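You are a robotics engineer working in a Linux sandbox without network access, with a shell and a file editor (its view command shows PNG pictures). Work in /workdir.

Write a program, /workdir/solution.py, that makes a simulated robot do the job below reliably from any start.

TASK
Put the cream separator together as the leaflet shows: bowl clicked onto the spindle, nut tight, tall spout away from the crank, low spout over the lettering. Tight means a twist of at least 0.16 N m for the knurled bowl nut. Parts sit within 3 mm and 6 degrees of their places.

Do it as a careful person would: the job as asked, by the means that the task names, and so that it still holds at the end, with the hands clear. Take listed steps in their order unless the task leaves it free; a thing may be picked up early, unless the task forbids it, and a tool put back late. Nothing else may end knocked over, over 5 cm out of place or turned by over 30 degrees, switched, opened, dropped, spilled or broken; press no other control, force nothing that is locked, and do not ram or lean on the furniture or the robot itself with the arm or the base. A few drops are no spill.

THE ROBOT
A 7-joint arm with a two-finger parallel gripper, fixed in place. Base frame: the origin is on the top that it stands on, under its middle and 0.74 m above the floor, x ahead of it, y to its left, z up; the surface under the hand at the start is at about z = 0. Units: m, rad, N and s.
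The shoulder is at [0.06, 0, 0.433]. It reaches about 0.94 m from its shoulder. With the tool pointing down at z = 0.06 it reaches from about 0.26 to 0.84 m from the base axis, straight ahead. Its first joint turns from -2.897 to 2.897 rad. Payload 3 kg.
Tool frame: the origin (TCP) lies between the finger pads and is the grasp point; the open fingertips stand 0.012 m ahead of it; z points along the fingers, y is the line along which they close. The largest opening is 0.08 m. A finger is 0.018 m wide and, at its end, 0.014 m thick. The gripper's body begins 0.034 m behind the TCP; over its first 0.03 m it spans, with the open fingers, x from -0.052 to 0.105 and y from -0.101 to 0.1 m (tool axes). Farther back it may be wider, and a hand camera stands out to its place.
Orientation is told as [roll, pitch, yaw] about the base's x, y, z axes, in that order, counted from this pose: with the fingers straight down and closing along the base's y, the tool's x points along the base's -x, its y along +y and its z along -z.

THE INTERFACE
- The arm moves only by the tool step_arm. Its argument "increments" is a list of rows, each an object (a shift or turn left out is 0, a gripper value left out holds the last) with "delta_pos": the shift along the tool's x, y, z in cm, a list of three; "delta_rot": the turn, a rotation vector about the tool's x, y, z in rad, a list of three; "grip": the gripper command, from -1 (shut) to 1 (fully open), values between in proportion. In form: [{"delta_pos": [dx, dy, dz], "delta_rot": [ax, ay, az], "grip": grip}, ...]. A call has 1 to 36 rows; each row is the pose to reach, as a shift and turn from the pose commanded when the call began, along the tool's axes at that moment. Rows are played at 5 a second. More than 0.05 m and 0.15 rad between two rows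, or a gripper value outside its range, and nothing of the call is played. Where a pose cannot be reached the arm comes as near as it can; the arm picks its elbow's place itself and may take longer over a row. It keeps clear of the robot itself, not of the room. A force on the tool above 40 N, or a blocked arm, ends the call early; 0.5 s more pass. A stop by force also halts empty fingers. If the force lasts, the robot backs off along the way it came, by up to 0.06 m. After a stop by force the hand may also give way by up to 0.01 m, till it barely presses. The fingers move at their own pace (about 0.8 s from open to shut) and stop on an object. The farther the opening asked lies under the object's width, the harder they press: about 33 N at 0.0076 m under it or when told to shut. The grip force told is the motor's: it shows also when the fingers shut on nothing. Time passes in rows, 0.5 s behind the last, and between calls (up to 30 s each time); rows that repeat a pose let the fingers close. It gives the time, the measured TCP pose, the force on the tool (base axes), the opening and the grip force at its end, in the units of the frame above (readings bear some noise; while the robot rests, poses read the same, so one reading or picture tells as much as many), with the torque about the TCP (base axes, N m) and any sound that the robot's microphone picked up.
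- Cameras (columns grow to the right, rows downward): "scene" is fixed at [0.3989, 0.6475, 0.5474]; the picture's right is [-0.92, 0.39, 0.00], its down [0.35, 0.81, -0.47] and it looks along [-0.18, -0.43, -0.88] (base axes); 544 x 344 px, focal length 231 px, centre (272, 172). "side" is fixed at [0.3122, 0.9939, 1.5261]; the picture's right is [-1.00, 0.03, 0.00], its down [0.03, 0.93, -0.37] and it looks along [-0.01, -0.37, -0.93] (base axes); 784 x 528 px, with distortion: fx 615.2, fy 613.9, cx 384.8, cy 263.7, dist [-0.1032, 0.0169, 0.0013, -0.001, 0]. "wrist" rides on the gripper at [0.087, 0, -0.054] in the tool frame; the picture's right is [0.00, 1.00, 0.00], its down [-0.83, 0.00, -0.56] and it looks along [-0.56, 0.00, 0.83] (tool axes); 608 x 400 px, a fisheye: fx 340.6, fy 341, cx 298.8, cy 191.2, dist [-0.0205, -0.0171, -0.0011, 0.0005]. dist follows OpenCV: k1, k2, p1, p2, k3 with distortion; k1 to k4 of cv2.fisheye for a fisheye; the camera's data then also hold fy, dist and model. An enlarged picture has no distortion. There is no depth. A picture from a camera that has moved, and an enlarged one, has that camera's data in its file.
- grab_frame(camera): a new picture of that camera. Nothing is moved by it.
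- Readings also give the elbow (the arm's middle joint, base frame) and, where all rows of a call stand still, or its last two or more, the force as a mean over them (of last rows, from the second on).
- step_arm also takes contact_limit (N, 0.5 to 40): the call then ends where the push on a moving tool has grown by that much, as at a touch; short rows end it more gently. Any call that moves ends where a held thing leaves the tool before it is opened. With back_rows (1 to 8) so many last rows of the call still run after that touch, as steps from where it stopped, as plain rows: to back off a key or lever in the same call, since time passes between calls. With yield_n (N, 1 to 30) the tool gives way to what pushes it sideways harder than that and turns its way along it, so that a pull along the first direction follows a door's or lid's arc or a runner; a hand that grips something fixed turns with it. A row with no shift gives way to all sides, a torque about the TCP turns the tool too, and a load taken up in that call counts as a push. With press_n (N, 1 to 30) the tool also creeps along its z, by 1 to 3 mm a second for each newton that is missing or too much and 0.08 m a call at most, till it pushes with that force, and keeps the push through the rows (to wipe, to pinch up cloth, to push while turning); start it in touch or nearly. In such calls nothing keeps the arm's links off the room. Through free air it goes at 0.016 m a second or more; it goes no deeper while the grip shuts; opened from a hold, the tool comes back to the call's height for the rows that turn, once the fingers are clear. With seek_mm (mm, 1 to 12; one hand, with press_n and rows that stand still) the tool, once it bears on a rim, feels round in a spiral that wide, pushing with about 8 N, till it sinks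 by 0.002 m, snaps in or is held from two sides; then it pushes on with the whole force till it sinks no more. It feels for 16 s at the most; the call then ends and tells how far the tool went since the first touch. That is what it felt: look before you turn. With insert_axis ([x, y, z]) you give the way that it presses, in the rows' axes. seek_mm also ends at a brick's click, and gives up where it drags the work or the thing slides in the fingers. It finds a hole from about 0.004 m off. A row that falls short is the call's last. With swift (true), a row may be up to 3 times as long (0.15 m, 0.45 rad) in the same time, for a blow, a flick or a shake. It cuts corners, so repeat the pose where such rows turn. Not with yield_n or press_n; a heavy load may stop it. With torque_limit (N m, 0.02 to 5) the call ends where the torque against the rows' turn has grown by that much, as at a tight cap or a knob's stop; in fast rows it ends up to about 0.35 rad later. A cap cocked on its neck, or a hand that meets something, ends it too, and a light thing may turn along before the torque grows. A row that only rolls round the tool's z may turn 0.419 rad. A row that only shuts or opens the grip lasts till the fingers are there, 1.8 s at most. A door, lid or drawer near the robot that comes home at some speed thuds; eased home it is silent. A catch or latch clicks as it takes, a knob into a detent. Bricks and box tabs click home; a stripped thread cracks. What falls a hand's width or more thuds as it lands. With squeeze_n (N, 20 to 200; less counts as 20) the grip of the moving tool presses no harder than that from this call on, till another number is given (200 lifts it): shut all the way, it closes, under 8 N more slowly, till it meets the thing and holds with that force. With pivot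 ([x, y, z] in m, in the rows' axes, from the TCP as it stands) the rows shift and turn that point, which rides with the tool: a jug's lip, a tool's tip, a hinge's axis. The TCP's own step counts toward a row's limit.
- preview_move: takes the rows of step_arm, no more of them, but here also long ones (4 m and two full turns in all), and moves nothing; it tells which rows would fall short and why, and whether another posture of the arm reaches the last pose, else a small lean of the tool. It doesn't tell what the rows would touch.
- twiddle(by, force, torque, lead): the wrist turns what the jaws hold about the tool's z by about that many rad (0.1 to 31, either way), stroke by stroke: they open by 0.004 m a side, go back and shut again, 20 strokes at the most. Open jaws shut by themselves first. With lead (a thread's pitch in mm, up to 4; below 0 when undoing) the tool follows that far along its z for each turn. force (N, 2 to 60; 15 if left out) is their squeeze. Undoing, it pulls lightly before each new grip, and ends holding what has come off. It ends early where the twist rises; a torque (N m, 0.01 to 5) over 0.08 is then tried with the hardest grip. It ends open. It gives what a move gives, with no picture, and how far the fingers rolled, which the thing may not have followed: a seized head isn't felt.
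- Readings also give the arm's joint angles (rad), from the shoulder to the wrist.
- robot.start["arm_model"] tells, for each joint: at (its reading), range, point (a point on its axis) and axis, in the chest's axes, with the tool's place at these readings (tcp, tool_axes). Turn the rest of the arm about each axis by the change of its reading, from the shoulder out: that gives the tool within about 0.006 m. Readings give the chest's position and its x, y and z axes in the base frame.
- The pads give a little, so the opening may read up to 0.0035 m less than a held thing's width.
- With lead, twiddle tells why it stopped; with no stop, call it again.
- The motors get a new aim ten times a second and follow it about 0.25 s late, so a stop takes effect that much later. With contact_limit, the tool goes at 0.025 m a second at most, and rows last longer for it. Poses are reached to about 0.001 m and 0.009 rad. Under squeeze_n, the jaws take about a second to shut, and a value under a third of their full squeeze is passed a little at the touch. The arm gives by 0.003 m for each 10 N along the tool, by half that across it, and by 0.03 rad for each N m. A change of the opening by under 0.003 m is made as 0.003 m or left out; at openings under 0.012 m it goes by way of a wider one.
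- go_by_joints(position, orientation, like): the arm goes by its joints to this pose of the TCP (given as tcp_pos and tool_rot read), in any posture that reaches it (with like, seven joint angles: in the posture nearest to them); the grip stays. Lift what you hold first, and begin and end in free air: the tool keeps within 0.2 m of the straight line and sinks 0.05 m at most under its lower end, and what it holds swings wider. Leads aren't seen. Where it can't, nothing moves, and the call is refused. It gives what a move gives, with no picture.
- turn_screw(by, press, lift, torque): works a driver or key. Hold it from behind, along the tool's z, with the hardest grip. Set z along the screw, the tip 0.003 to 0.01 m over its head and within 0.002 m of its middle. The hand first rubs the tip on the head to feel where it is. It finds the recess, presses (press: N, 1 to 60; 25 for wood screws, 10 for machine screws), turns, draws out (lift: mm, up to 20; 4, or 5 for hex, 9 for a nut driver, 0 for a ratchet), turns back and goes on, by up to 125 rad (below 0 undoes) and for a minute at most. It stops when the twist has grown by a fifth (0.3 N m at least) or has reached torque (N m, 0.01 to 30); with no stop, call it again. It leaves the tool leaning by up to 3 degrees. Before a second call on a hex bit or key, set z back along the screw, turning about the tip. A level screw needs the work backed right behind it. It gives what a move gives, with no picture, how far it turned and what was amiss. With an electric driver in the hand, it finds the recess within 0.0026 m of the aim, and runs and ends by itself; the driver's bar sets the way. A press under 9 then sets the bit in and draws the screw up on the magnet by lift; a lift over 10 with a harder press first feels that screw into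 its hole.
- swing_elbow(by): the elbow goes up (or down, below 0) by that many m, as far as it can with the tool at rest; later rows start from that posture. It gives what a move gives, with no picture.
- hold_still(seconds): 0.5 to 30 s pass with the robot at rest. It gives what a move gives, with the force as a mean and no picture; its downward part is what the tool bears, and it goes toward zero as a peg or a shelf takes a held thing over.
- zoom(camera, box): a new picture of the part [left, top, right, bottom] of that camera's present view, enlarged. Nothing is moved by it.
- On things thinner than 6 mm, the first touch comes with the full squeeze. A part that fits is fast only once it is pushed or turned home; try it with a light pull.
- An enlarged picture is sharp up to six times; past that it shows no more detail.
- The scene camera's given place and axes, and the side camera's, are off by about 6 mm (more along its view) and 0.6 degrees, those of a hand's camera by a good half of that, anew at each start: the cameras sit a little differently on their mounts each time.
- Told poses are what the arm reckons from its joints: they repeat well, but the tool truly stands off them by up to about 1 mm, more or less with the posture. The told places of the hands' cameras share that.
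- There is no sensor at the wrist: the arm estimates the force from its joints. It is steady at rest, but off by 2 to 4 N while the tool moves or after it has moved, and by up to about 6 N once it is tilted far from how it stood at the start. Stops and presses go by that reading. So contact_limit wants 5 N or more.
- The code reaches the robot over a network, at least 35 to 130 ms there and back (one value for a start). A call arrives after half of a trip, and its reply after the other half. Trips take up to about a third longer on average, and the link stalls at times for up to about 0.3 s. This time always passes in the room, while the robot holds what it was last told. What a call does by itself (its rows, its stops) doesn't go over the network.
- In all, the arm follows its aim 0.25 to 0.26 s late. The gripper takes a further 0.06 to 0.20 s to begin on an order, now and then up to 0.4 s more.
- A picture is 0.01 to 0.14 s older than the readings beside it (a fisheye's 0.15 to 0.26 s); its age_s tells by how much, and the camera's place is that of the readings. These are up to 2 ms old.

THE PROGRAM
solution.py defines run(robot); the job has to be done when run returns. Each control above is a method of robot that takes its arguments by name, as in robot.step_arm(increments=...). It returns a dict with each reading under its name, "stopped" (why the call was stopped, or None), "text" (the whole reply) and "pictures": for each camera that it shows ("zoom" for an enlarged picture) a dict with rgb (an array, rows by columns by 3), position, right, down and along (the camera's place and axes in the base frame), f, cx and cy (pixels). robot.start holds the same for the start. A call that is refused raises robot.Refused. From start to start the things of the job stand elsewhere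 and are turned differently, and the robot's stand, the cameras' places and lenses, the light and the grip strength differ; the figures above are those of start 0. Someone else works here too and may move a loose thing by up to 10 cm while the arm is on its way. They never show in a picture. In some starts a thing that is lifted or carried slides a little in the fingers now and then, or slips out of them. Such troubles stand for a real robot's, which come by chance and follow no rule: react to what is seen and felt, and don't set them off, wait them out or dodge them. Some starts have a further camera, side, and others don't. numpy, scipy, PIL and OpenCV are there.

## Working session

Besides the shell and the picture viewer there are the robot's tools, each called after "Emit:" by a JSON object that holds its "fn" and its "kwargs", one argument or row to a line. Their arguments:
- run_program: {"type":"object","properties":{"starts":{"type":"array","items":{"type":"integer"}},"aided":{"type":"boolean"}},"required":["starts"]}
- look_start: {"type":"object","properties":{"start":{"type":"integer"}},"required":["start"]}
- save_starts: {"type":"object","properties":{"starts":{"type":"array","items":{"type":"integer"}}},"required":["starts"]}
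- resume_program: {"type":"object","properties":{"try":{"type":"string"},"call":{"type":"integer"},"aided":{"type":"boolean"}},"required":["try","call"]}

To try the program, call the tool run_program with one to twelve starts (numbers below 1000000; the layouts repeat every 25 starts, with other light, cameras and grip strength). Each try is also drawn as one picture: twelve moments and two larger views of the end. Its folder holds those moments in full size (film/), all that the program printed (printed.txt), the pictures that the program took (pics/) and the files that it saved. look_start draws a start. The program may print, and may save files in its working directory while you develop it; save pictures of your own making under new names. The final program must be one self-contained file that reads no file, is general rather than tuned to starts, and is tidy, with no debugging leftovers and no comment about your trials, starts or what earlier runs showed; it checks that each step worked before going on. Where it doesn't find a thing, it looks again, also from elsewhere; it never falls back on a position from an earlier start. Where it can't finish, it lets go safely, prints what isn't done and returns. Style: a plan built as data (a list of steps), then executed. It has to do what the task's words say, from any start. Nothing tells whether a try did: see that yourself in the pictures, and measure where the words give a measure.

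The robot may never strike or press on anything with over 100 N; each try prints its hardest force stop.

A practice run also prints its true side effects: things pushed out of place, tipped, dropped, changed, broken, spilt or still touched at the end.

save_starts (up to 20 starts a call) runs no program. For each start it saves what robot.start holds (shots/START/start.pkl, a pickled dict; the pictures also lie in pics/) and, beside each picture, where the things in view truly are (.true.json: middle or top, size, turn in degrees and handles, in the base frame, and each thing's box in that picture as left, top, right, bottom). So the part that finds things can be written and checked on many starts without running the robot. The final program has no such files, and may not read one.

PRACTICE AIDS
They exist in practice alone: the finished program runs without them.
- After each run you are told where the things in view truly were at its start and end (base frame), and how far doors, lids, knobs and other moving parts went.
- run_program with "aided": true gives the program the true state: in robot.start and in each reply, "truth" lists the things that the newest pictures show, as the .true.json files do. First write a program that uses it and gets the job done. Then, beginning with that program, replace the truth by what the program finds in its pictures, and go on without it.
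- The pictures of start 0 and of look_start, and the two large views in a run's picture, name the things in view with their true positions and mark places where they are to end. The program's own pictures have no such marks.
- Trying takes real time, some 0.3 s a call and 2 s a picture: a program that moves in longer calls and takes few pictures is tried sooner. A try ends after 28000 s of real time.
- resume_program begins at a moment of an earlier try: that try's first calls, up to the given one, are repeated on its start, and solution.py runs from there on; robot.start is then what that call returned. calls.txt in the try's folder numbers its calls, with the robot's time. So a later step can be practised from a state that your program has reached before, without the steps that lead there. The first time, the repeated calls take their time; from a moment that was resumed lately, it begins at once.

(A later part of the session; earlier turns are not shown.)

```bash
cd /workdir && cat src/d_find.py src/g_scene.py
```

```text
# ---------------------------------------------------------------- finding things

def spread(shift=0.0, lift=0.0, tilt=0.0, yaw=0.0):
    """How far a pose may be off: x, y, z in m, then turns about them in rad."""
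    return np.diag([shift, shift, lift, tilt, tilt, yaw])


def nudged(thing, change):
    return Thing(thing.shape, thing.pose.turned(change[3:], thing.middle).shifted(change[:3]))


def rate(thing, views, others=(), tolerance=0.35 * MM):
    """The share of the thing's visible edges that the pictures show."""
    marks = [np.zeros(12)]
    for view in views:
        points, tangents = view.outline(thing, others)
        if len(points):
            marks.append(view.agreement(points, view.normals(points, tangents), tolerance))
    return np.concatenate(marks).mean()


def anneal(thing, views, doubt, others=(), rounds=5, count=400):
    """A random search for the pose whose edges best meet those of the pictures."""
    random = np.random.default_rng(0)
    lever = np.r_[np.ones(3), np.full(3, thing.shape.radius * 0.6)]
    scatter = doubt
    for _ in range(rounds):
        changes = random.normal(size=(count, 6)) @ scatter
        changes[0] = 0
        turns = Rotation.from_rotvec(changes[:, 3:]).as_matrix()
        tolerance = max(0.4 * MM, 0.35 * (changes.std(0) * lever).max())
        marks = np.zeros(count)
        for view in views:
            points, tangents = view.outline(thing, others, 220)
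            if len(points):
                moved = (points - thing.middle) @ turns.transpose(0, 2, 1) + thing.middle + changes[:, None, :3]
                marks += view.agreement(moved, view.normals(points, tangents), tolerance).sum(1)
        best = changes[np.argsort(-marks)[:count // 25]]
        thing = nudged(thing, best[:4].mean(0))
        values, vectors = np.linalg.eigh(0.75 * np.cov(best.T) + 0.15 * scatter.T @ scatter)
        scatter = (vectors * np.sqrt(np.maximum(values, 0))).T
    return thing


def edge_matches(thing, view, reach, others=()):
    """Edge points of the thing, with the pixel, normal and weight of the edge seen near each."""
    points, tangents = view.outline(thing, others)
    if not len(points):
        return points, np.zeros((0, 2)), np.zeros((0, 2)), np.zeros(0)
    uv, normals = view.pixels(points), view.normals(points, tangents)
    offset, weight = view.nearest_edges(uv, normals, max(2.0, reach / view.scale(thing.middle)))
    return points, uv + normals * offset[:, None], normals, weight


def polish(thing, views, doubt, others=(), reaches=(1.5, 1.0, 0.7, 0.4)):
    """Fits the pose to the edges nearby by robust least squares."""
    for reach in np.array(reaches) * MM:
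        rows, misses, weights = [np.zeros((1, 6))], [[0.0]], [[0.0]]
        for view in views:
            points, seen, normals, weight = edge_matches(thing, view, reach, others)
            scale, uv = view.scale(thing.middle), view.pixels(points)
            slope = np.stack([((view.pixels(points + 1e-5 * e) - uv) * normals).sum(1) for e in np.eye(3)], 1) * scale / 1e-5
            rows.append(np.c_[slope, np.cross(points - thing.middle, slope)] @ doubt.T)
            misses.append(((seen - uv) * normals).sum(1) * scale)
            weights.append(weight ** 2)
        J, miss, weight = map(np.concatenate, (rows, misses, weights))
        change = np.zeros(6)
        for softness in (1 / 2, 1 / 3, 1 / 4, 1 / 4):
            w = weight / (1 + ((miss - J @ change) / (softness * reach)) ** 2) / (0.5 * MM) ** 2
            change = np.linalg.solve(J.T @ (J * w[:, None]) + np.eye(6), J.T @ (w * miss))
        thing = nudged(thing, change @ doubt)
    thing.score = rate(thing, views, others)
    return thing


def fit(thing, views, doubt, others=()):
    """The better of a fit from where the thing is thought to be and a fit after a search."""
    starts = thing, anneal(thing, views, doubt, others)
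    return max((polish(start, views, doubt, others) for start in starts), key=lambda t: t.score)


def colour_miss(thing, views, others=()):
    """How far the thing's colours in the pictures are from those of its material."""
    misses = []
    for view in views:
        zones = [(thing.pose(points), colour) for points, colour in thing.shape.patches(thing.pose.inverse(view.camera.p))]
        zones = [(points[view.shows(points, others)], colour) for points, colour in zones]
        misses += [max(view.colour_miss(*zone) for zone in zones if len(zone[0]) > 3)] if any(
            len(points) > 3 for points, _ in zones) else []
    return np.median(misses) if misses else 0.0


def best_spin(spout, views, others=(), most=math.pi):
    """The spout turned about its own axis to where the pictures show the edges and the colour of its tube."""
    def merit(spin):
        spun = spout.at(spout.pose @ upright([0, 0, 0], spin))
        tube, screens = Thing(TUBES[spout.shape], spun.pose), [*others, spun]
        return rate(tube, views, screens, 1.2 * MM) - 0.8 * colour_miss(tube, views, screens) - 0.6 * min(abs(spin), 0.1)

    best = max((spin for spin in wrap(circle(144)) if abs(spin) <= most), key=merit)
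    return polish(spout.at(spout.pose @ upright([0, 0, 0], best)), views, spread(0.002, 0.002, 0.04, 0.03), others)


def like_spun(thing, model):
    """A round thing spun about its own axis to agree with the model."""
    spin = (thing.pose.inverse @ model.pose).yaw if thing.shape.round else 0
    return thing.at(thing.pose @ upright([0, 0, 0], spin))


def resting(shape, tilt, yaw):
    """The shape's pose when it rests on the origin, so tilted and turned."""
    R = turn(UP * yaw) @ turn([0, tilt, 0])
    return Pose(-R @ shape.middle * [1, 1, 0] - UP * (shape.cloud @ R[2]).min(), R)


def scan(shape, tilt, yaws, view, spots, tolerance):
    """Tries the shape, at one tilt and some yaws, on each spot that it might rest on."""
    found = []
    spots = spots[view.within(view.pixels(spots))]
    tiles = np.floor((spots + 0.05 * UP) / 0.16).astype(int) @ [10000, 100, 1]
    rests = [resting(shape, tilt, yaw) for yaw in yaws]
    for tile in np.unique(tiles):
        here = spots[tiles == tile]
        centre = here.mean(0)
        for rest in rests:
            pose = rest.shifted(centre)
            eye = pose.inverse(view.camera.p)
            points, tangents = shape.edges(eye, 240)
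            points, normals = pose(points), view.normals(pose(points), tangents @ pose.R.T)
            shifts = here - centre
            for most, keep in ((16, len(here) // 12 + 6), (240, 30)):
                marks = view.agreement(thinned(points, most) + shifts[:, None], thinned(normals, most), tolerance).mean(1)
                order = np.argsort(-marks)[:keep]
                shifts, marks = shifts[order], marks[order]
            if marks[0] < 0.3:
                continue
            for patch, colour in shape.patches(eye):
                if len(patch) > 3:
                    marks -= np.maximum(view.colour_miss(pose(patch) + shifts[:, None], colour) - 0.15, 0)
            found += [Thing(shape, pose.shifted(shifts[i]), marks[i]) for i in np.argsort(-marks)[:8]]
    return found


def distinct(guesses, most):
    """The best guesses that differ from each other."""
    best = []
    for thing in sorted(guesses, key=lambda t: -t.score)[:80 * most]:
        if len(best) < most and all(norm(thing.middle - b.middle) + thing.shape.radius * norm(thing.pose.axis - b.pose.axis)
                                    > 0.015 for b in best):
            best.append(thing)
    return best


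# ---------------------------------------------------------------- the scene

def grid(centre, half_x, half_y, step):
    xs, ys = (np.arange(-half, half + step / 2, step) for half in (half_x, half_y))
    return centre(np.stack(np.meshgrid(xs, ys, [0.0]), -1).reshape(-1, 3))


def housing_in(view):
    """The best fit of the housing among the red places of the view."""
    spots = grid(Pose(UP * 0.01), 0.8, 0.8, 0.006)
    cups = spots + 0.1 * UP
    red = view.within(view.pixels(cups)) & (norm(view.lookup(view.tint, cups) - RED) < 0.4)
    guesses = distinct(scan(HOUSING, 0, circle(24), view, spots[red], 0.004), 4)
    return max((fit(guess, [view], spread(0.004, 0.006, 0.015, 0.1)) for guess in guesses), key=lambda t: t.score, default=None)


def calibrate(housing, views, pad_views):
    """The camera's offset on its mount, and the housing's pose, on which all views agree."""
    doubt = np.r_[[0.004] * 3, [0.007] * 3, 0.02, 0.02, 0.001, 0.1]

    def matched(thing, view, off, error):
        alone = fit(thing, [view], off)
        points, uv, normals, weight = edge_matches(alone, view, 0.5 * MM)
        return view, thing, alone.pose.inverse(points), uv, normals * weight[:, None] * view.scale(thing.middle) / error

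    def unpack(x):
        x = x * doubt
        return Pose(x[:3], turn(x[3:6])), upright([*(housing.pose.p[:2] + x[6:8]), 0.01 + x[8]], housing.pose.yaw + x[9])

    def misses(x):
        correction, pose = unpack(x)
        rows = [x]
        for view, thing, points, uv, normals in matches:
            points = (pose if thing is housing else thing.pose)(points)
            rows.append(((view.lens.pixels((view.told @ correction).inverse(points)) - uv) * normals).sum(1))
        return np.concatenate(rows)

    matches = [matched(housing, view, spread(0.006, 0.005, 0.015, 0.03), 2 * MM) for view in views]
    rough = least_squares(misses, np.zeros(10)).x
    for view in pad_views:
        view.camera, view.gripper = view.told @ unpack(rough)[0], Thing(PADS, view.gripper.pose)
        matches.append(matched(view.gripper, view, spread(0.001, 0.001, 0.003, 0.003), 0.6 * MM))
    correction, pose = unpack(least_squares(misses, rough).x)
    return correction, Thing(HOUSING, pose)


def overlap(a, b):
    """Whether two things would take up the same room."""
    return norm(a.middle - b.middle) < a.shape.radius + b.shape.radius and (
        min(a.distance(b.cloud).min(), b.distance(a.cloud).min()) < -6 * MM or norm(a.middle - b.middle) < 0.015)


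def borrowed(thing, view, known):
    """The share of the thing's edges that the view shows in front of known things, whose own they may be."""
    points = view.outline(thing, most=100)[0]
    behind = 2 * points - view.camera.p
    hidden = [other.hides(behind, view.camera.p) for other in known if other.shape is not HOLDER]
    return np.any(hidden, 0).mean() if len(points) else 1.0


def views_of(thing, views, others):
    """Those of the views that show most of the thing."""
    return [view for view in views if view.shows(thinned(thing.cloud, 60), others).mean() > 0.8]


class Scene:
    """What is known of the things on the table."""

    def __init__(self, housing):
        self.mat = Thing(MAT, housing.pose)
        self.pedestal, self.mast = Thing(PEDESTAL, Pose()), Thing(MAST, Pose())
        self.fixtures = [self.pedestal, self.mast]
        self.stack = [housing]
        self.loose = []
        self.mirages = []                    # finds that a closer look did not bear out

    def things(self, *without):
        return [thing for thing in self.fixtures + self.stack + self.loose if thing not in without]

    def spots(self, centre, half_x, half_y, step=0.003):
        """Places round the centre where something could rest, on the mat or the table."""
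        spots = grid(Pose([*centre[:2], self.mat.pose.p[2]], self.mat.pose.R), half_x, half_y, step)
        spots[self.mat.distance(spots) > MM, 2] -= 0.01
        return spots

    def grounded(self, thing, view):
        """The thing stood straight if nothing could tilt it, and slid along the line of sight till it rests."""
        ray = thing.middle - view.camera.p
        over_mat = self.mat.distance(thing.sketch * [1, 1, 0] + 0.005 * UP) < 0
        if thing.pose.tilt < 0.2 and over_mat.all() == over_mat.any():
            thing = thing.at(thing.pose.turned(turn_of(swing(thing.pose.axis, UP)), thing.middle))
        for _ in range(2):
            thing = thing.shifted(-ray / ray[2] * np.clip(self.height(thing.cloud), -0.01, 0.01))
        return thing

    def search(self, shape, count, views, spots):
        """Up to `count` things of this shape on the spots, apart from those known."""
        known, fits, found = self.stack + self.loose, [], []
        for thing in known:
            if thing.shape is not HOLDER:
                spots = spots[norm((spots - thing.middle)[:, :2]) > 0.02]
        for tilt in shape.rests:
            yaws = circle(30) if tilt % math.pi else circle(24)[:6] if shape is HOLDER else [0]
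            seen_in = {guess: view for view in views for guess in scan(shape, tilt, yaws, view, spots, 2 * MM)}
            for guess in distinct(seen_in, count + 3):
                view, showing = seen_in[guess], views_of(guess, views, known)
                thing = fit(guess, [view], spread(0.003, 0.003, 0.12, 0.2), known)
                if shape in SPOUTS and thing.score > 0.4:
                    thing = best_spin(thing, [view], known)
                if len(showing) > 1:
                    thing = fit(thing, showing, spread(0.002, 0.003, 0.08, 0.05), known)
                thing.score -= (max(0, colour_miss(thing, [view], known) - 0.2) + (0.15 if tilt > 2 else 0)
                                + 0.6 * max(0, borrowed(thing, view, known) - 0.3))
                thing.score -= 0.15 * self.doubted(thing)
                fits.append(self.grounded(thing, view))
            found = []
            for thing in sorted(fits, key=lambda t: -t.score):
                if len(found) < count and thing.score > 0.4 and not any(overlap(thing, other) for other in known + found):
                    found.append(thing)
            if len(found) == count and found[-1].score > 0.6:
                break
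        return found

    def perches(self, centre, half):
        """Places round the centre, each on top of whatever stands there."""
        def cells(points):
            return tuple(np.rint((points - centre)[:, :2] / 0.007).clip(-50, 50).astype(int).T)

        spots, tops = self.spots(centre, half, half), np.full((101, 101), -np.inf)
        for thing in self.stack + self.loose:
            np.maximum.at(tops, cells(thing.cloud), thing.cloud[:, 2])
        spots[:, 2] = np.maximum(spots[:, 2], tops[cells(spots)])
        return spots

    def rummage(self, shape, views, spots):
        """At most one thing of this shape that lies on one of the spots, at any slant."""
        known, fits = self.stack + self.loose, []
        for view in views:
            guesses = [guess for tilt in circle(24)[:13] for guess in
                       scan(shape, tilt, circle(4 + int(26 * math.sin(tilt)) if shape.round else 30), view, spots, 2 * MM)]
            for guess in distinct([guess for guess in guesses if all(norm(guess.middle - other.middle) > 0.015 for other in known)], 8):
                doubt = spread(0.002, 0.02, 0.12, 0.12)
                doubt[:3, :3] = doubt[:3, :3] @ swing(UP, guess.middle - view.camera.p).T
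                thing = fit(fit(fit(guess, [view], doubt, known), views, doubt, known), views, doubt / 4, known)
                thing.score -= max(0, colour_miss(thing, views, known) - 0.2) + 0.15 * self.doubted(thing)
                fits.append(thing)
        return distinct([thing for thing in fits if thing.score > 0.45 and not any(overlap(thing, other) for other in known)], 1)

    def take_stock(self, wanted, views, spots):
        """Forgets the loose things that are gone from their places, looks for those that are missing, and gives these."""
        for thing in list(self.loose):
            near = views_of(thing, views, self.things(thing))
            if near and max(fit(thing, [view], spread(0.003, 0.002, 0.04, 0.04)).score for view in near) < 0.36:
                self.loose.remove(thing)
        old = len(self.loose)
        for shape in (TANK, CHAMBER, LOW_SPOUT, TALL_SPOUT, DISC, TOP_DISC, DISTRIBUTOR, FLOAT, HOLDER, HOOD, BOWL, NUT, STOPPER):
            count = wanted.count(shape) - len(self.loose_like(shape))
            if count > 0:
                self.loose += self.search(shape, count, views, spots)
        return self.loose[old:]

    def doubted(self, thing):
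        return any(other.shape is thing.shape and norm(other.middle - thing.middle) < 0.02 for other in self.mirages)

    def on_stack(self, thing):
        return norm((thing.middle - self.mat.pose.p)[:2]) < 0.05

    def update(self, old, new):
        self.loose[self.loose.index(old)] = new
        return new

    def loose_like(self, shape):
        return [thing for thing in self.loose if thing.shape is shape]

    def height(self, points):
        """How far the lowest of the points is above the mat or the table."""
        return min(self.mat.distance(points).min(), points[:, 2].min() - self.mat.pose.p[2] + 0.01)


def boxed(points, low, high):
    for k in (2, 0, 1):
        points = points[(points[:, k] > low[k]) & (points[:, k] < high[k])]
    return points


def room(thing, others, rises=(0,), ample=0.025):
    """The least distance between the thing, raised by each of the rises, and the others."""
    corners = thing.pose(list(itertools.product(*np.transpose(thing.shape.bounds))))
    low, high = corners.min(0) - ample, corners.max(0) + ample + UP * max(rises)
    clouds = [other.cloud for other in others if (other.middle + other.shape.radius > low).all()
              and (other.middle - other.shape.radius < high).all()]
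    points = boxed(np.concatenate(clouds + [np.zeros((0, 3))]), low, high)
    points = thing.pose.inverse(np.concatenate([points[points[:, 2] > low[2] + rise] - UP * rise for rise in rises]))
    low, high = thing.shape.bounds
    return thing.shape.distance(boxed(points, low - ample, high + ample)).min(initial=ample)
```

```bash
cd /workdir && cat src/e_kin.py src/f_arm.py src/h_plan.py
```

```text
# ---------------------------------------------------------------- the arm

class Kinematics:
    """The arm's joints as told at the start, for judging reach and posture."""

    def __init__(self, start):
        model = start["arm_model"]
        chest = Pose(start["chest position"], np.array(start["chest axes"]).T)
        self.zero = np.array(model["at"])
        self.low, self.high = np.array(model["range"]).T
        self.points = chest(model["point"])
        self.axes = unit(model["axis"]) @ chest.R.T
        self.tool = tool_pose(start)

    def forward(self, joints):
        """The tool's pose, and each joint's point and axis."""
        link, points, axes = Pose(), [], []
        for point, axis, angle in zip(self.points, self.axes, joints - self.zero):
            points.append(link(point))
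            axes.append(link.R @ axis)
            link = link @ Pose().turned(axis * angle, point)
        return link @ self.tool, np.array(points), np.array(axes)

    def forearm(self, joints):
        _, points, axes = self.forward(joints)
        return Thing(FOREARM, Pose(points[5], np.array([np.cross(axes[4], axes[5]), axes[5], -axes[4]]).T))

    def cramp(self, joints):
        """Above zero where the elbow is nearly folded or the wrist nearly straight: there the arm, left to itself, writhes."""
        return max(0, joints[3] - self.high[3] + 0.22) + max(0, 0.25 - joints[5]) + max(0, abs(joints[2]) - 0.9)

    def azimuth(self, point):
        return bearing(point - self.points[0])

    def solve(self, goal, joints=None, margin=0.05):
        """Joint angles that reach the goal with the elbow up, or None."""
        if joints is None:
            azimuth = self.azimuth(goal.p - 0.15 * goal.axis)
            level = swing(goal.axis, -UP) @ goal.R @ TOOL_DOWN
            middle = (self.low[6] + self.high[6]) / 2
            roll = middle + wrap(azimuth - bearing(level[:, 0]) - middle)
            joints = np.array([azimuth - 0.05, 0.3, 0.05, 2.0, 0.0, 0.9, roll])
        low, high = self.low + margin, self.high - margin
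        low[3], high[3] = 0.65, self.high[3] - 0.008
        for _ in range(40):
            tool, points, axes = self.forward(joints)
            error = np.r_[goal.p - tool.p, 0.3 * turn_of(goal.R @ tool.R.T)]
            if norm(error) < 4e-4:
                return joints
            freedom = np.array([1, 1, 0.25, 1, 1, 1, 1.0])
            for _ in range(2):
                J = np.c_[np.cross(axes, tool.p - points), 0.3 * axes].T * freedom
                step = freedom * (J.T @ np.linalg.solve(J @ J.T + 2e-5 * np.eye(6), error))
                freedom[(joints >= high) & (step > 0) | (joints <= low) & (step < 0)] = 0
            joints = np.clip(joints + step / max(1, abs(step).max() / 0.4), low, high)
        return None


def tool_pose(reading):
    return Pose(reading["tcp_pos"], Rotation.from_euler("xyz", reading["tool_rot"]).as_matrix() @ TOOL_DOWN)


SHORT = "it fell short"


class Arm:
    """The robot's controls, in terms of poses in the base frame."""

    def __init__(self, robot):
        self.robot, self.reading = robot, robot.start
        self.kinematics = Kinematics(robot.start)
        picture = robot.start["pictures"]["wrist"]
        self.lens = Lens(picture)
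        self.mount = self.pose.inverse @ told_camera(picture)
        self.correction = Pose()             # from the camera's told place to its true one
        self.aim = self.pose                 # the pose last commanded, from which rows count
        self.closed_on = 0.0
        self.heard_click = False

    @property
    def pose(self):
        return tool_pose(self.reading)

    @property
    def here(self):
        """The aim, moved to where the tool is, which may have given way to something."""
        return Pose(self.pose.p, self.aim.R)

    @property
    def gap(self):
        return self.reading["finger_gap"]

    @property
    def joints(self):
        return np.array(self.reading["joint angles"])

    def do(self, control, aim=None, **arguments):
        """Calls a control that is to end at the aim; gives the reason if it was stopped."""
        self.reading = getattr(self.robot, control)(**arguments)
        self.heard_click |= bool(re.search("^heard.*(snap|click)", self.reading["text"], re.MULTILINE))
        if aim is None or self.reading["stopped"]:
            self.aim = self.pose
        elif aim is self.aim or "yield_n" in arguments:
            self.aim = aim
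        else:
            self.aim = self.pose if apart(aim, self.pose) > 0.004 else partway(aim, self.pose, 0.5)
        return self.reading["stopped"]

    def glide(self, *goals, pace=0.04, **options):
        """Moves the tool along straight lines through the goals, by at most `pace` a row."""
        path, last = [], self.here
        for goal in goals:
            count = 1 + int(max(norm(goal.p - last.p) / pace, norm(turn_of(goal.R @ last.R.T)) / 0.14))
            path += [partway(last, goal, k / count) for k in range(1, count + 1)]
            last = goal
        while path:
            steps = [self.aim.inverse @ pose for pose in path[:18]]
            rows = [{"delta_pos": (100 * step.p).tolist(), "delta_rot": turn_of(step.R).tolist()} for step in steps]
            aim, path = path[len(rows) - 1], path[len(rows):]
            if self.do("step_arm", aim, increments=rows, **options) or apart(aim, self.pose) > 0.008:
                return self.reading["stopped"] or SHORT
        return None

    def swing_to(self, joints):
        """Goes through free air to that posture."""
        goal = self.kinematics.forward(joints)[0]
        orientation = Rotation.from_matrix(goal.R @ TOOL_DOWN).as_euler("xyz")
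        return self.do("go_by_joints", goal, position=goal.p.tolist(), orientation=orientation.tolist(), like=joints.tolist())

    def travel(self, goal):
        """Goes to a pose high above everything; says whether it is within reach."""
        joints = self.kinematics.solve(goal)
        try:
            return joints is not None and not self.swing_to(joints)
        except self.robot.Refused:
            return False

    def set_gap(self, gap, **options):
        return self.do("step_arm", self.aim, increments=[{"grip": float(np.clip(gap / 0.04 - 1, -1, 1))}], **options)

    def close(self, force):
        if self.set_gap(0, squeeze_n=force):
            self.glide(self.aim.shifted(UP * MM))
            self.set_gap(0)
        self.closed_on = self.gap

    @property
    def gripping(self):
        return self.gap > max(MM, 0.6 * self.closed_on) and self.reading["finger_force"] > 3

    def aimed(self, point, distance, yaw, tilt=0.0, off=0.5):
        """The tool pose whose camera has the point at that distance, `off` rad from the fingers' direction."""
        R = turn(UP * yaw) @ turn([0, tilt, 0]) @ TOOL_DOWN
        return Pose(point - R @ (distance * np.array([-math.sin(off), 0, math.cos(off)]) + self.mount.p), R)

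    def look(self, points=None, border=0.0):
        """A view from the hand once it has settled: all of it, or enlarged round the points."""
        time.sleep(0.4)
        if points is None:
            picture = self.robot.grab_frame(camera="wrist")["pictures"]["wrist"]
        else:
            q = (self.pose @ self.mount @ self.correction).inverse(np.reshape(points, (-1, 3)))
            uv = self.lens.pixels(q)
            half = max(50, np.ptp(uv, axis=0).max() / 2 + border / norm(q).mean() * self.lens.focal[0])
            middle = np.clip((uv.min(0) + uv.max(0)) / 2, 50, self.lens.size - 50)
            box = np.clip([middle - half, middle + half], 0, self.lens.size).astype(int)
            picture = self.robot.zoom(camera="wrist", box=box.ravel().tolist())["pictures"]["zoom"]
        return View(picture, self.correction, Thing(Shape(*hand(self.gap).solids[:7]), self.pose))


# ---------------------------------------------------------------- the plan

@dataclass(frozen=True)
class Grip:
    """Where the pads bear on a part, in mm: at one of the `heights` on its axis, or on a wall `out` from it."""
    heights: tuple
    width: float
    depths: tuple            # how far ahead of the TCP that place may lie
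    lean: float = 15.0       # the most that the fingers may lean from the part's axis, in degrees
    least: float = 0.0       # and the least
    out: float = 0.0
    flare: float = 0.0       # how far the faces that they bear on lean from that axis, in degrees
    plays: tuple = (8, 4)    # room left for each pad on the way in
    slack: float = 3.0       # and on the way out
    feel: float = 0.0        # how much deeper the fingers go, to a touch
    force: float = 200.0     # the most that they squeeze with, in N


@dataclass(frozen=True)
class Step:
    """One picture of the leaflet: a part, what it is centred on, and its foot's height (mm) above the mat."""
    name: str
    shape: Shape
    onto: Shape
    seat: float
    entry: float             # its foot's height where it first meets the others
    slide: float = 0.0       # how far above its seat it may be let go
    nests: bool = False      # whether its foot goes into a rim, rather than over a stem or down a hole
    yaw: float = None        # degrees from the crank, for a spout
    finish: str = None       # what fastens it
    travel: float = 0.0      # and how much farther down that takes it


PLAN = [
    Step("bowl bottom", BOWL, HOUSING, 96.5, 125, finish="click", travel=1.5),
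    Step("distributor", DISTRIBUTOR, BOWL, 102.3, 222.5, slide=75),
    *(Step(f"disc {k + 1}", DISC, BOWL, 112 + 10 * k, 222.5, slide=70) for k in range(6)),
    Step("top disc", TOP_DISC, BOWL, 172, 222.5, slide=30),
    Step("hood", HOOD, BOWL, 102.3, 222.5, slide=10),
    Step("nut", NUT, BOWL, 210.2, 223.5, finish="tighten", travel=13.3),
    Step("tall spout", TALL_SPOUT, HOUSING, 118.3, 226, nests=True, yaw=180),
    Step("low spout", LOW_SPOUT, TALL_SPOUT, 198.2, 226, nests=True, yaw=-90),
    Step("float chamber", CHAMBER, LOW_SPOUT, 232.2, 240, nests=True),
    Step("float", FLOAT, CHAMBER, 242.2, 272, slide=8),
    Step("tank", TANK, CHAMBER, 262.5, 272, nests=True),
    Step("stopper", STOPPER, TANK, 273.7, 289, slide=4),
]
TORQUE, PITCH = 0.25, 2      # of the nut, in N m and mm
SPOUTS = TALL_SPOUT, LOW_SPOUT
SQUAT = DISTRIBUTOR, DISC, TOP_DISC, NUT, FLOAT      # these fall back on their feet when let go at a slant

GRIPS = {
    BOWL: [Grip((100, 60, 80, 40), 15.8, (2,), lean=135, plays=(10, 4))],
    DISTRIBUTOR: [Grip((19.5,), 26, (8,)), Grip((1,), 54, (3, 7), lean=180, least=75)],
    DISC: [Grip((21.5,), 26, (9.2,)), Grip((1,), 58, (3, 7), lean=180, least=75)],
    TOP_DISC: [Grip((22,), 26, (9,)), Grip((1,), 58, (3, 7), lean=180, least=75)],
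    HOOD: [Grip((104.2,), 32, (8.7,)), Grip((69, 45, 20), 68, (7,), lean=135, plays=(6, 4))],
    NUT: [Grip((8,), 31, (6, 2, 9), lean=105)],
    TALL_SPOUT: [Grip((80,), 4, (5,), out=47.9, plays=(8, 4, 2.2), slack=2.2)],
    LOW_SPOUT: [Grip((33,), 4, (4,), out=47.9)],
    CHAMBER: [Grip((29,), 58, (3,))],
    FLOAT: [Grip((20,), 12, (7, 10), plays=(8, 4, 1.6), slack=1.6), Grip((5.5,), 44, (3, 7), lean=180, least=75)],
    TANK: [Grip((60,), 4, (4,), out=62.5, flare=7.1)],
    STOPPER: [Grip((70, 75), 22, (3, 6, 9), lean=135, plays=(6, 4)), Grip((46, 25), 9.6, (8.5,), lean=135, plays=(6, 4), slack=10),
              Grip((70,), 19.7, (18.3,), lean=0, flare=90, plays=(4.5,), feel=3, force=20),
              Grip((70,), 20.5, (18.3,), lean=105, flare=77, plays=(5,), feel=3, force=20),
              Grip((73,), 24.8, (3, 6, 9), lean=135, out=1.4, flare=25, plays=(4,)),
              Grip((75,), 24.4, (3, 6, 9), lean=135, out=5, flare=45, plays=(4,))],
}
```

```bash
cd /workdir && cat src/i_grasp.py
```

```text
# ---------------------------------------------------------------- choosing how to hold

COLUMN = np.r_[0, 0.008, 0.018, np.arange(0.03, 0.36, 0.03)]
STEEPEST = math.radians(62)


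def squared_up(thing):
    """A round thing's pose spun so that its x axis lies the way it leans."""
    if not thing.shape.round:
        return thing
    axis = thing.pose.axis
    return thing.at(Pose(thing.pose.p, turn(UP * bearing(axis)) @ turn([0, thing.pose.tilt, 0])))


@dataclass
class Hold:
    """The tool's pose in a part's axes, the gaps to go in with, to close on and to
    leave with, and a cost for being less than ideal."""
    shape: Shape
    grip: Grip
    pose: Pose
    opening: float
    width: float
    release: float
    cost: float


@lru_cache
def holds(shape):
    found, spins = [], [upright([0, 0, 0], yaw) for yaw in circle(24)]
    for rank, grip in enumerate(GRIPS[shape]):
        leans = [math.radians(lean) for lean in np.arange(-grip.lean, grip.lean + 1, 15) if abs(lean) >= grip.least]
        sides = (1, -1) if grip.out or grip.flare else (0,)
        for lean, height, depth, side in itertools.product(leans, grip.heights, grip.depths, sides):
            R = turn([-side * math.radians(grip.flare), 0, 0]) @ turn([0, lean, 0]) @ TOOL_DOWN
            pose = Pose(([0, side * grip.out, height] - depth * R[:, 2]) * MM, R)
            if shape.round and room(Thing(hand((grip.width + 4) * MM), pose), [Thing(shape, Pose())]) < MM / 2:
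                continue
            for tight, play in enumerate(grip.plays):
                gaps = np.minimum(grip.width + 2 * np.array([play, 0, grip.slack]), 80) * MM
                cost = 3 * angle_between(R[:, 2], -UP) + 2 * (rank + tight) + 0.3 * (grip.depths.index(depth) + grip.heights.index(height))
                found += [Hold(shape, grip, spin @ pose, *gaps, cost) for spin in spins]
    return found


def downward(pose, hold, steepest=STEEPEST):
    """Whether the fingers point down well enough when they so hold a part at that pose."""
    return -pose.R[2] @ hold.pose.axis > math.cos(steepest)


def hover(part, hold):
    """The tool's pose straight above that hold, with the fingers clear of the part."""
    tool = part.pose @ hold.pose
    return tool.shifted(UP * (part.cloud[:, 2].max() + 0.045 - tool.p[2]))


def between(first, last, step):
    return np.linspace(first, last, 2 + int(abs(last - first).max() / step))


def waypoints(postures, step=0.3):
    """Few postures along the given ones, the first left out and none farther than a step from the one before."""
    fine = [joints for first, last in zip(postures, postures[1:]) for joints in between(first, last, 0.1)[1:]]
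    kept = [postures[0]]
    for joints, following in zip(fine, fine[1:] + [np.inf]):
        if abs(following - kept[-1]).max() > step:
            kept.append(joints)
    return kept[1:]


def crowding(clearance):
    return (max(0, 0.014 - clearance) / 0.004) ** 2 if clearance > 1.5 * MM else np.inf


def cheapest(options, cost_of, good):
    """The least (cost, result) among the options, each a (least possible cost, ...) tuple."""
    best = np.inf, None
    for least, *option in sorted(options, key=lambda option: option[0]):
        if least >= best[0]:
            break
        cost, result = cost_of(*option, best[0] - least)
        if least + cost < best[0]:
            best = least + cost, result
        if best[0] < least + good:
            break
    return best


@dataclass
class Berth:
    """The poses in which a part may be set down, how far above them it may be let go,
    and the steepest that the fingers may then stand."""
    poses: list
    slide: float = 0.0
    steepest: float = STEEPEST


class Planner:
    """Finds tool poses that the arm can reach and that keep the hand clear."""

    def __init__(self, kinematics, scene):
        self.kinematics, self.scene = kinematics, scene
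        self.tried = []                      # tool poses that have been tried in the present step
        self.hemmed_in = []                  # a part from which others are being cleared away

    def awkwardness(self, tool):
        """A quick guess at how much the wrist is strained."""
        outward = heading(self.kinematics.azimuth(tool.p))
        level = swing(tool.axis, -UP) @ tool.R @ TOOL_DOWN
        roll = abs(wrap(bearing(level[:, 0]) - bearing(outward) - math.pi / 4))
        return 0.1 * roll + 3 * max(0, roll - 2.2) + 1.5 * angle_between(tool.axis, -UP) ** 2

    def forearm_room(self, joints, *without):
        return room(self.kinematics.forearm(joints), self.scene.things(self.scene.pedestal, *without), ample=0.05)

    def strain(self, tool, part):
        """The cost of the arm's posture, there and a little above."""
        postures = [self.kinematics.solve(tool)]
        while postures[-1] is not None and len(postures) < 3:
            postures.append(self.kinematics.solve(tool.shifted(UP * 0.05 * len(postures)), postures[-1]))
        if postures[-1] is None:
            return np.inf
        joints, clearance = postures[0], self.forearm_room(postures[0], part)
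        if clearance < 0.02:
            return np.inf
        margin = np.minimum(joints - self.kinematics.low, self.kinematics.high - joints)[[4, 5, 6]].min()
        return 8 * max(0, 0.4 - margin) + 2 * abs(joints[2]) + 10 * max(map(self.kinematics.cramp, postures)) + 100 * (0.05 - clearance)

    def load_room(self, joints, load):
        """How far the load, given in tool axes, is from everything at that posture."""
        pose = self.kinematics.forward(joints)[0]
        return min(min(self.scene.height(swept.sketch), room(swept, self.scene.things()))
                   for swept in (thing.at(pose @ thing.pose) for thing in load))

    def is_clear(self, first, last, load, by_joints):
        """Whether arm and load keep clear of everything between two postures."""
        scene = self.scene
        for k, joints in enumerate(between(first, last, 0.1)):
            if by_joints:
                arm = min(self.forearm_room(joints, scene.mast), self.forearm_room(joints) + (0.01 if k > 1 else 0.1))
            else:
                arm = room(Thing(WRIST, self.kinematics.forward(joints)[0]), scene.things(scene.pedestal))
            if arm < 0.018 or self.load_room(joints, load) < 0.018:
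                return False
        return True

    def step_up(self, pose, joints, load, free):
        """The tool's pose and the posture a little higher: straight up or, if `free` and that
        has no room or makes the arm writhe, leaning outward and to the side with most room."""
        def reached(pose):
            higher = self.kinematics.solve(pose, joints)
            if higher is not None and abs(higher[2]) < max(0.35, abs(joints[2]) + 0.05) and self.forearm_room(higher) > 0.01 and (
                    abs(higher - joints).max() < 0.3 or self.is_clear(joints, higher, load, True)):
                return pose, higher

        if pose.p[2] > 0.66:
            return None
        straight, outward = reached(pose.shifted(UP * 0.025)), self.kinematics.azimuth(pose.p)
        if not free or straight and self.load_room(straight[1], load) > MM:
            return straight
        for rise, aside in ((0.025, 0.012), (0.008, 0.025)):
            leaning = [pose.turned(heading(outward + math.pi / 2) * lean, pose.p).shifted(UP * rise) for lean in (0, 0.07, 0.14)]
            options = filter(None, (reached(at.shifted(aside * heading(outward + angle))) for at in leaning for angle in circle(6)))
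            clearance, best = max(((self.load_room(option[1], load), option) for option in options),
                                  key=lambda pair: pair[0], default=(0, None))
            if clearance > 0.004 or straight:
                return best if clearance > 0.004 else straight
        return None

    def route(self, start, joints, goal, load, by_joints):
        """The postures up from the start and from the goal, as far as the lowest clear way between them."""
        last = self.kinematics.solve(goal)
        if last is None or self.forearm_room(last) < 0.01:
            return None
        columns, tops = ([joints], [last]), {0: start, 1: goal}
        while not self.is_clear(columns[0][-1], columns[1][-1], load, by_joints):
            for side in sorted(tops, key=lambda side: tops[side].p[2]):
                if higher := self.step_up(tops.pop(side), columns[side][-1], load, by_joints):
                    tops[side] = higher[0]
                    columns[side].append(higher[1])
                    break
            else:
                return None
        return columns

    def may_descend(self, top, joints, bottom):
        """Whether the forearm, from this posture at the top, stays clear on the way to the bottom."""
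        for share in np.linspace(0, 1, 5):
            joints = self.kinematics.solve(bottom.shifted((top.p - bottom.p) * (1 - share)), joints)
            if joints is None or self.forearm_room(joints) < 0.014:
                return False
        return True

    def in_sight(self, part, hold):
        """Whether the hand's camera sees the part while the hand hovers to take it so."""
        points, eye = thinned(part.cloud, 20), hover(part, hold)(EYE)
        hidden = [other.hides(points, eye) for other in self.scene.things(part) if norm(other.middle - eye) < other.shape.radius + 0.15]
        return np.any(hidden, 0).mean() < 0.4

    def pick_cost(self, part, hold, limit=np.inf):
        tool = part.pose @ hold.pose
        gripper, tries = Thing(hand(hold.opening), tool), sum(apart(tool, old) < 0.04 for old in self.tried)
        if tries > 3 or self.scene.height(gripper.sketch) < MM or room(gripper, [part], COLUMN[:7]) < MM:
            return np.inf
        cost = crowding(room(gripper, self.scene.things(part), COLUMN)) + 5 * tries
        return cost + self.strain(tool, part) + 3 * (not self.in_sight(part, hold)) if cost < limit else np.inf

    def place(self, part, hold, berth, least=-MM):
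        """The cost of the best way to set a part so held in the berth, and the part's pose at release."""
        others, needed = self.scene.things(part), min(3, hold.grip.slack) * MM

        def cost_of(pose, limit):
            rise = 0.0
            while True:
                gripper = Thing(hand(hold.release), (pose @ hold.pose).shifted(UP * rise))
                clearance = min(room(gripper, others, COLUMN[:8]), self.scene.height(gripper.sketch) + MM)
                if clearance > needed or rise >= berth.slide:
                    break
                rise = min(berth.slide, rise + needed - clearance + MM)
            if clearance < least:
                return np.inf, None
            cost = crowding(clearance + 0.004) + 20 * rise
            return cost + (self.strain(gripper.pose, part) if cost < limit else 0), pose.shifted(UP * rise)

        return cheapest([(self.awkwardness(pose @ hold.pose), pose) for pose in berth.poses
                         if downward(pose, hold, berth.steepest)], cost_of, 0.3 + 20 * berth.slide)

    def grasp(self, part, berth):
        """The best hold for taking the part to the berth, or None."""
        def cost_of(hold, limit):
            cost = self.pick_cost(part, hold, limit)
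            return cost + (self.place(part, hold, berth, MM)[0] if cost < limit else 0), hold

        options = [(hold.cost + self.awkwardness(part.pose @ hold.pose), hold) for hold in holds(part.shape)
                   if downward(part.pose, hold) and any(downward(pose, hold, berth.steepest) for pose in berth.poses[:1])]
        return cheapest(options, cost_of, 1.0 + 20 * berth.slide)[1]

    def way_out(self, part, gripper):
        """The sideways shift, if any is needed, after which the part comes up from under its neighbours."""
        others, rises = self.scene.things(part), np.arange(0.004, 0.2, 0.006)
        enough = min(2 * MM, room(part, others) - MM)

        def cost_of(shift, limit):
            stations = [UP * 0.002 + shift * k for k in (0.33, 0.67, 1)]
            clearance = min(room(part.shifted(shift), others, rises), room(gripper.shifted(shift), others, COLUMN),
                            *(room(thing.shifted(by), others) + MM for by in stations for thing in (part, gripper)))
            return max(0, 0.005 - clearance), shift

        if room(part, others, rises) > enough:
            return np.zeros(3)
        shifts = [length * heading(angle) for length in (0, 0.01, 0.02, 0.03, 0.045) for angle in circle(12 if length else 1)]
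        return cheapest([(0.02 * norm(shift), shift) for shift in shifts], cost_of, 1e-6)[1]

    def free_spots(self, part):
        """A few places with room round them, each wholly on the mat or wholly off it."""
        scene = self.scene
        spots = scene.spots(scene.mat.pose([0, 0.06, 0]), 0.36, 0.18, 0.02)
        spots = spots[abs(scene.mat.pose.inverse(spots)[:, 1] - MAT.bounds[1][1]) > part.shape.radius]
        brink = np.maximum(0, -0.04 - scene.mat.pose.inverse(spots)[:, 1])
        others = np.concatenate([thinned(thing.cloud, 400) for thing in scene.things(part)])
        free = np.array([norm((others - spot)[:, :2]).min() for spot in spots])
        worth = np.minimum(free, 0.13) - 0.3 * (abs(norm(spots) - 0.5) + brink) - 0.05 * norm(spots - part.middle) + spots[:, 2]
        for other in self.hemmed_in:
            worth -= np.maximum(0, 0.25 - norm(spots - other.middle))
        best = []
        for spot in spots[np.argsort(-worth)]:
            if len(best) < 4 and all(norm(spot - other) > 0.06 for other in best):
                best.append(spot)
        return best

    def berths(self, part, seat=None):
        """Where to take the part, best first: to its seat, to stand free, or to lie where it is easier to take."""
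        def clear(tilt, spot):
            poses = [resting(part.shape, tilt, yaw).shifted(spot) for yaw in self.kinematics.azimuth(spot) + circle(12)]
            return [pose for pose in poses if room(part.at(pose), self.scene.things(part), COLUMN[:7]) > 0.01]

        if seat:
            yield seat
        spots, onward = self.free_spots(part), seat
        for tilt in () if part.shape is STOPPER else (0, 0.6) if part.shape in SQUAT else (0,):
            onward = Berth([pose for spot in spots[:2] for pose in clear(tilt, spot)], 0.008)
            yield onward
        if part.pose.tilt > 1 or part.shape is STOPPER:
            for spot in spots:
                poses = clear(max(part.shape.rests[:2]), spot)[::2]
                yield Berth([pose for pose in poses if not onward or self.grasp(part.at(pose), onward)], 0.008)

    def within_reach(self, part, limit=np.inf):
        return any(self.pick_cost(part, hold) < limit for hold in holds(part.shape) if downward(part.pose, hold))

    def any_grasp(self, part, seat):
        if self.within_reach(part):
            return next(filter(None, (self.grasp(part, berth) for berth in self.berths(part, seat))), None)

    def in_the_way(self, part, seat):
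        """The neighbours of a part that can't be taken, those first whose going would free it."""
        def rank(other):
            self.scene.loose.remove(other)
            freed = self.any_grasp(part, seat)
            self.scene.loose.append(other)
            return not freed, other.distance(part.cloud).min()

        return sorted([other for other in self.scene.loose if other.shape in GRIPS and other.shape is not part.shape
                       and other.distance(part.cloud).min() < 0.12], key=rank)

    def pusher(self, part, push):
        """The tool's pose from which the shut fingers can make that push, or None."""
        scene, way, others = self.scene, unit(push), self.scene.things(part)
        for lift, lean, yaw in itertools.product((0.002, 0.012), (0, -0.2, 0.2), circle(4)):
            R = turn(way * lean) @ turn(UP * (bearing(way) + yaw)) @ TOOL_DOWN
            tips = Thing(Shape(*hand(0).solids[:2]), Pose(R=R)).sketch
            level = part.cloud[:, 2].min() + lift
            met = part.cloud[part.cloud[:, 2] > level + 0.003]
            if not len(met):
                break
            behind = met[met @ way < (met @ way).min() + 0.003].mean(0) - way * ((tips @ way).max() + 0.008)
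            start = Thing(hand(0), Pose([*behind[:2], level - tips[:, 2].min()], R))
            track = [start.shifted((push + 0.008 * way) * share) for share in np.linspace(0, 1, 5)]
            if (all(scene.height(at.sketch) > MM and room(at, others, COLUMN) > 3 * MM for at in track)
                    and all(self.strain(at.pose, part) < 4 for at in track[::4])):
                return start.pose
        return None

    def shove(self, part):
        """The tool's first and last pose for a push after which the part could be taken, or None."""
        others = self.scene.things(part)
        enough = min(0, room(part, others)) - 4 * MM

        def cost_of(push, limit):
            stations = [part.shifted(push * share) for share in np.linspace(0.1, 1, 10)]
            start = all(room(at, others) > enough and self.scene.height(at.sketch) > -4 * MM
                        for at in stations) and self.pusher(part, push)
            self.scene.loose.remove(part)
            freed = start and self.within_reach(stations[-1], 5)
            self.scene.loose.append(part)
            return (0, (start, start.shifted(push + 0.008 * unit(push)))) if freed else (np.inf, None)

        pushes = [length * heading(bearing(part.pose.axis) + angle) for length in (0.03, 0.05, 0.075, 0.1, 0.13) for angle in circle(36)]
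        return cheapest([(norm(push) + 0.05 * abs(np.cross(unit(push), part.pose.axis)[2]), push) for push in pushes], cost_of, 1)[1]
```

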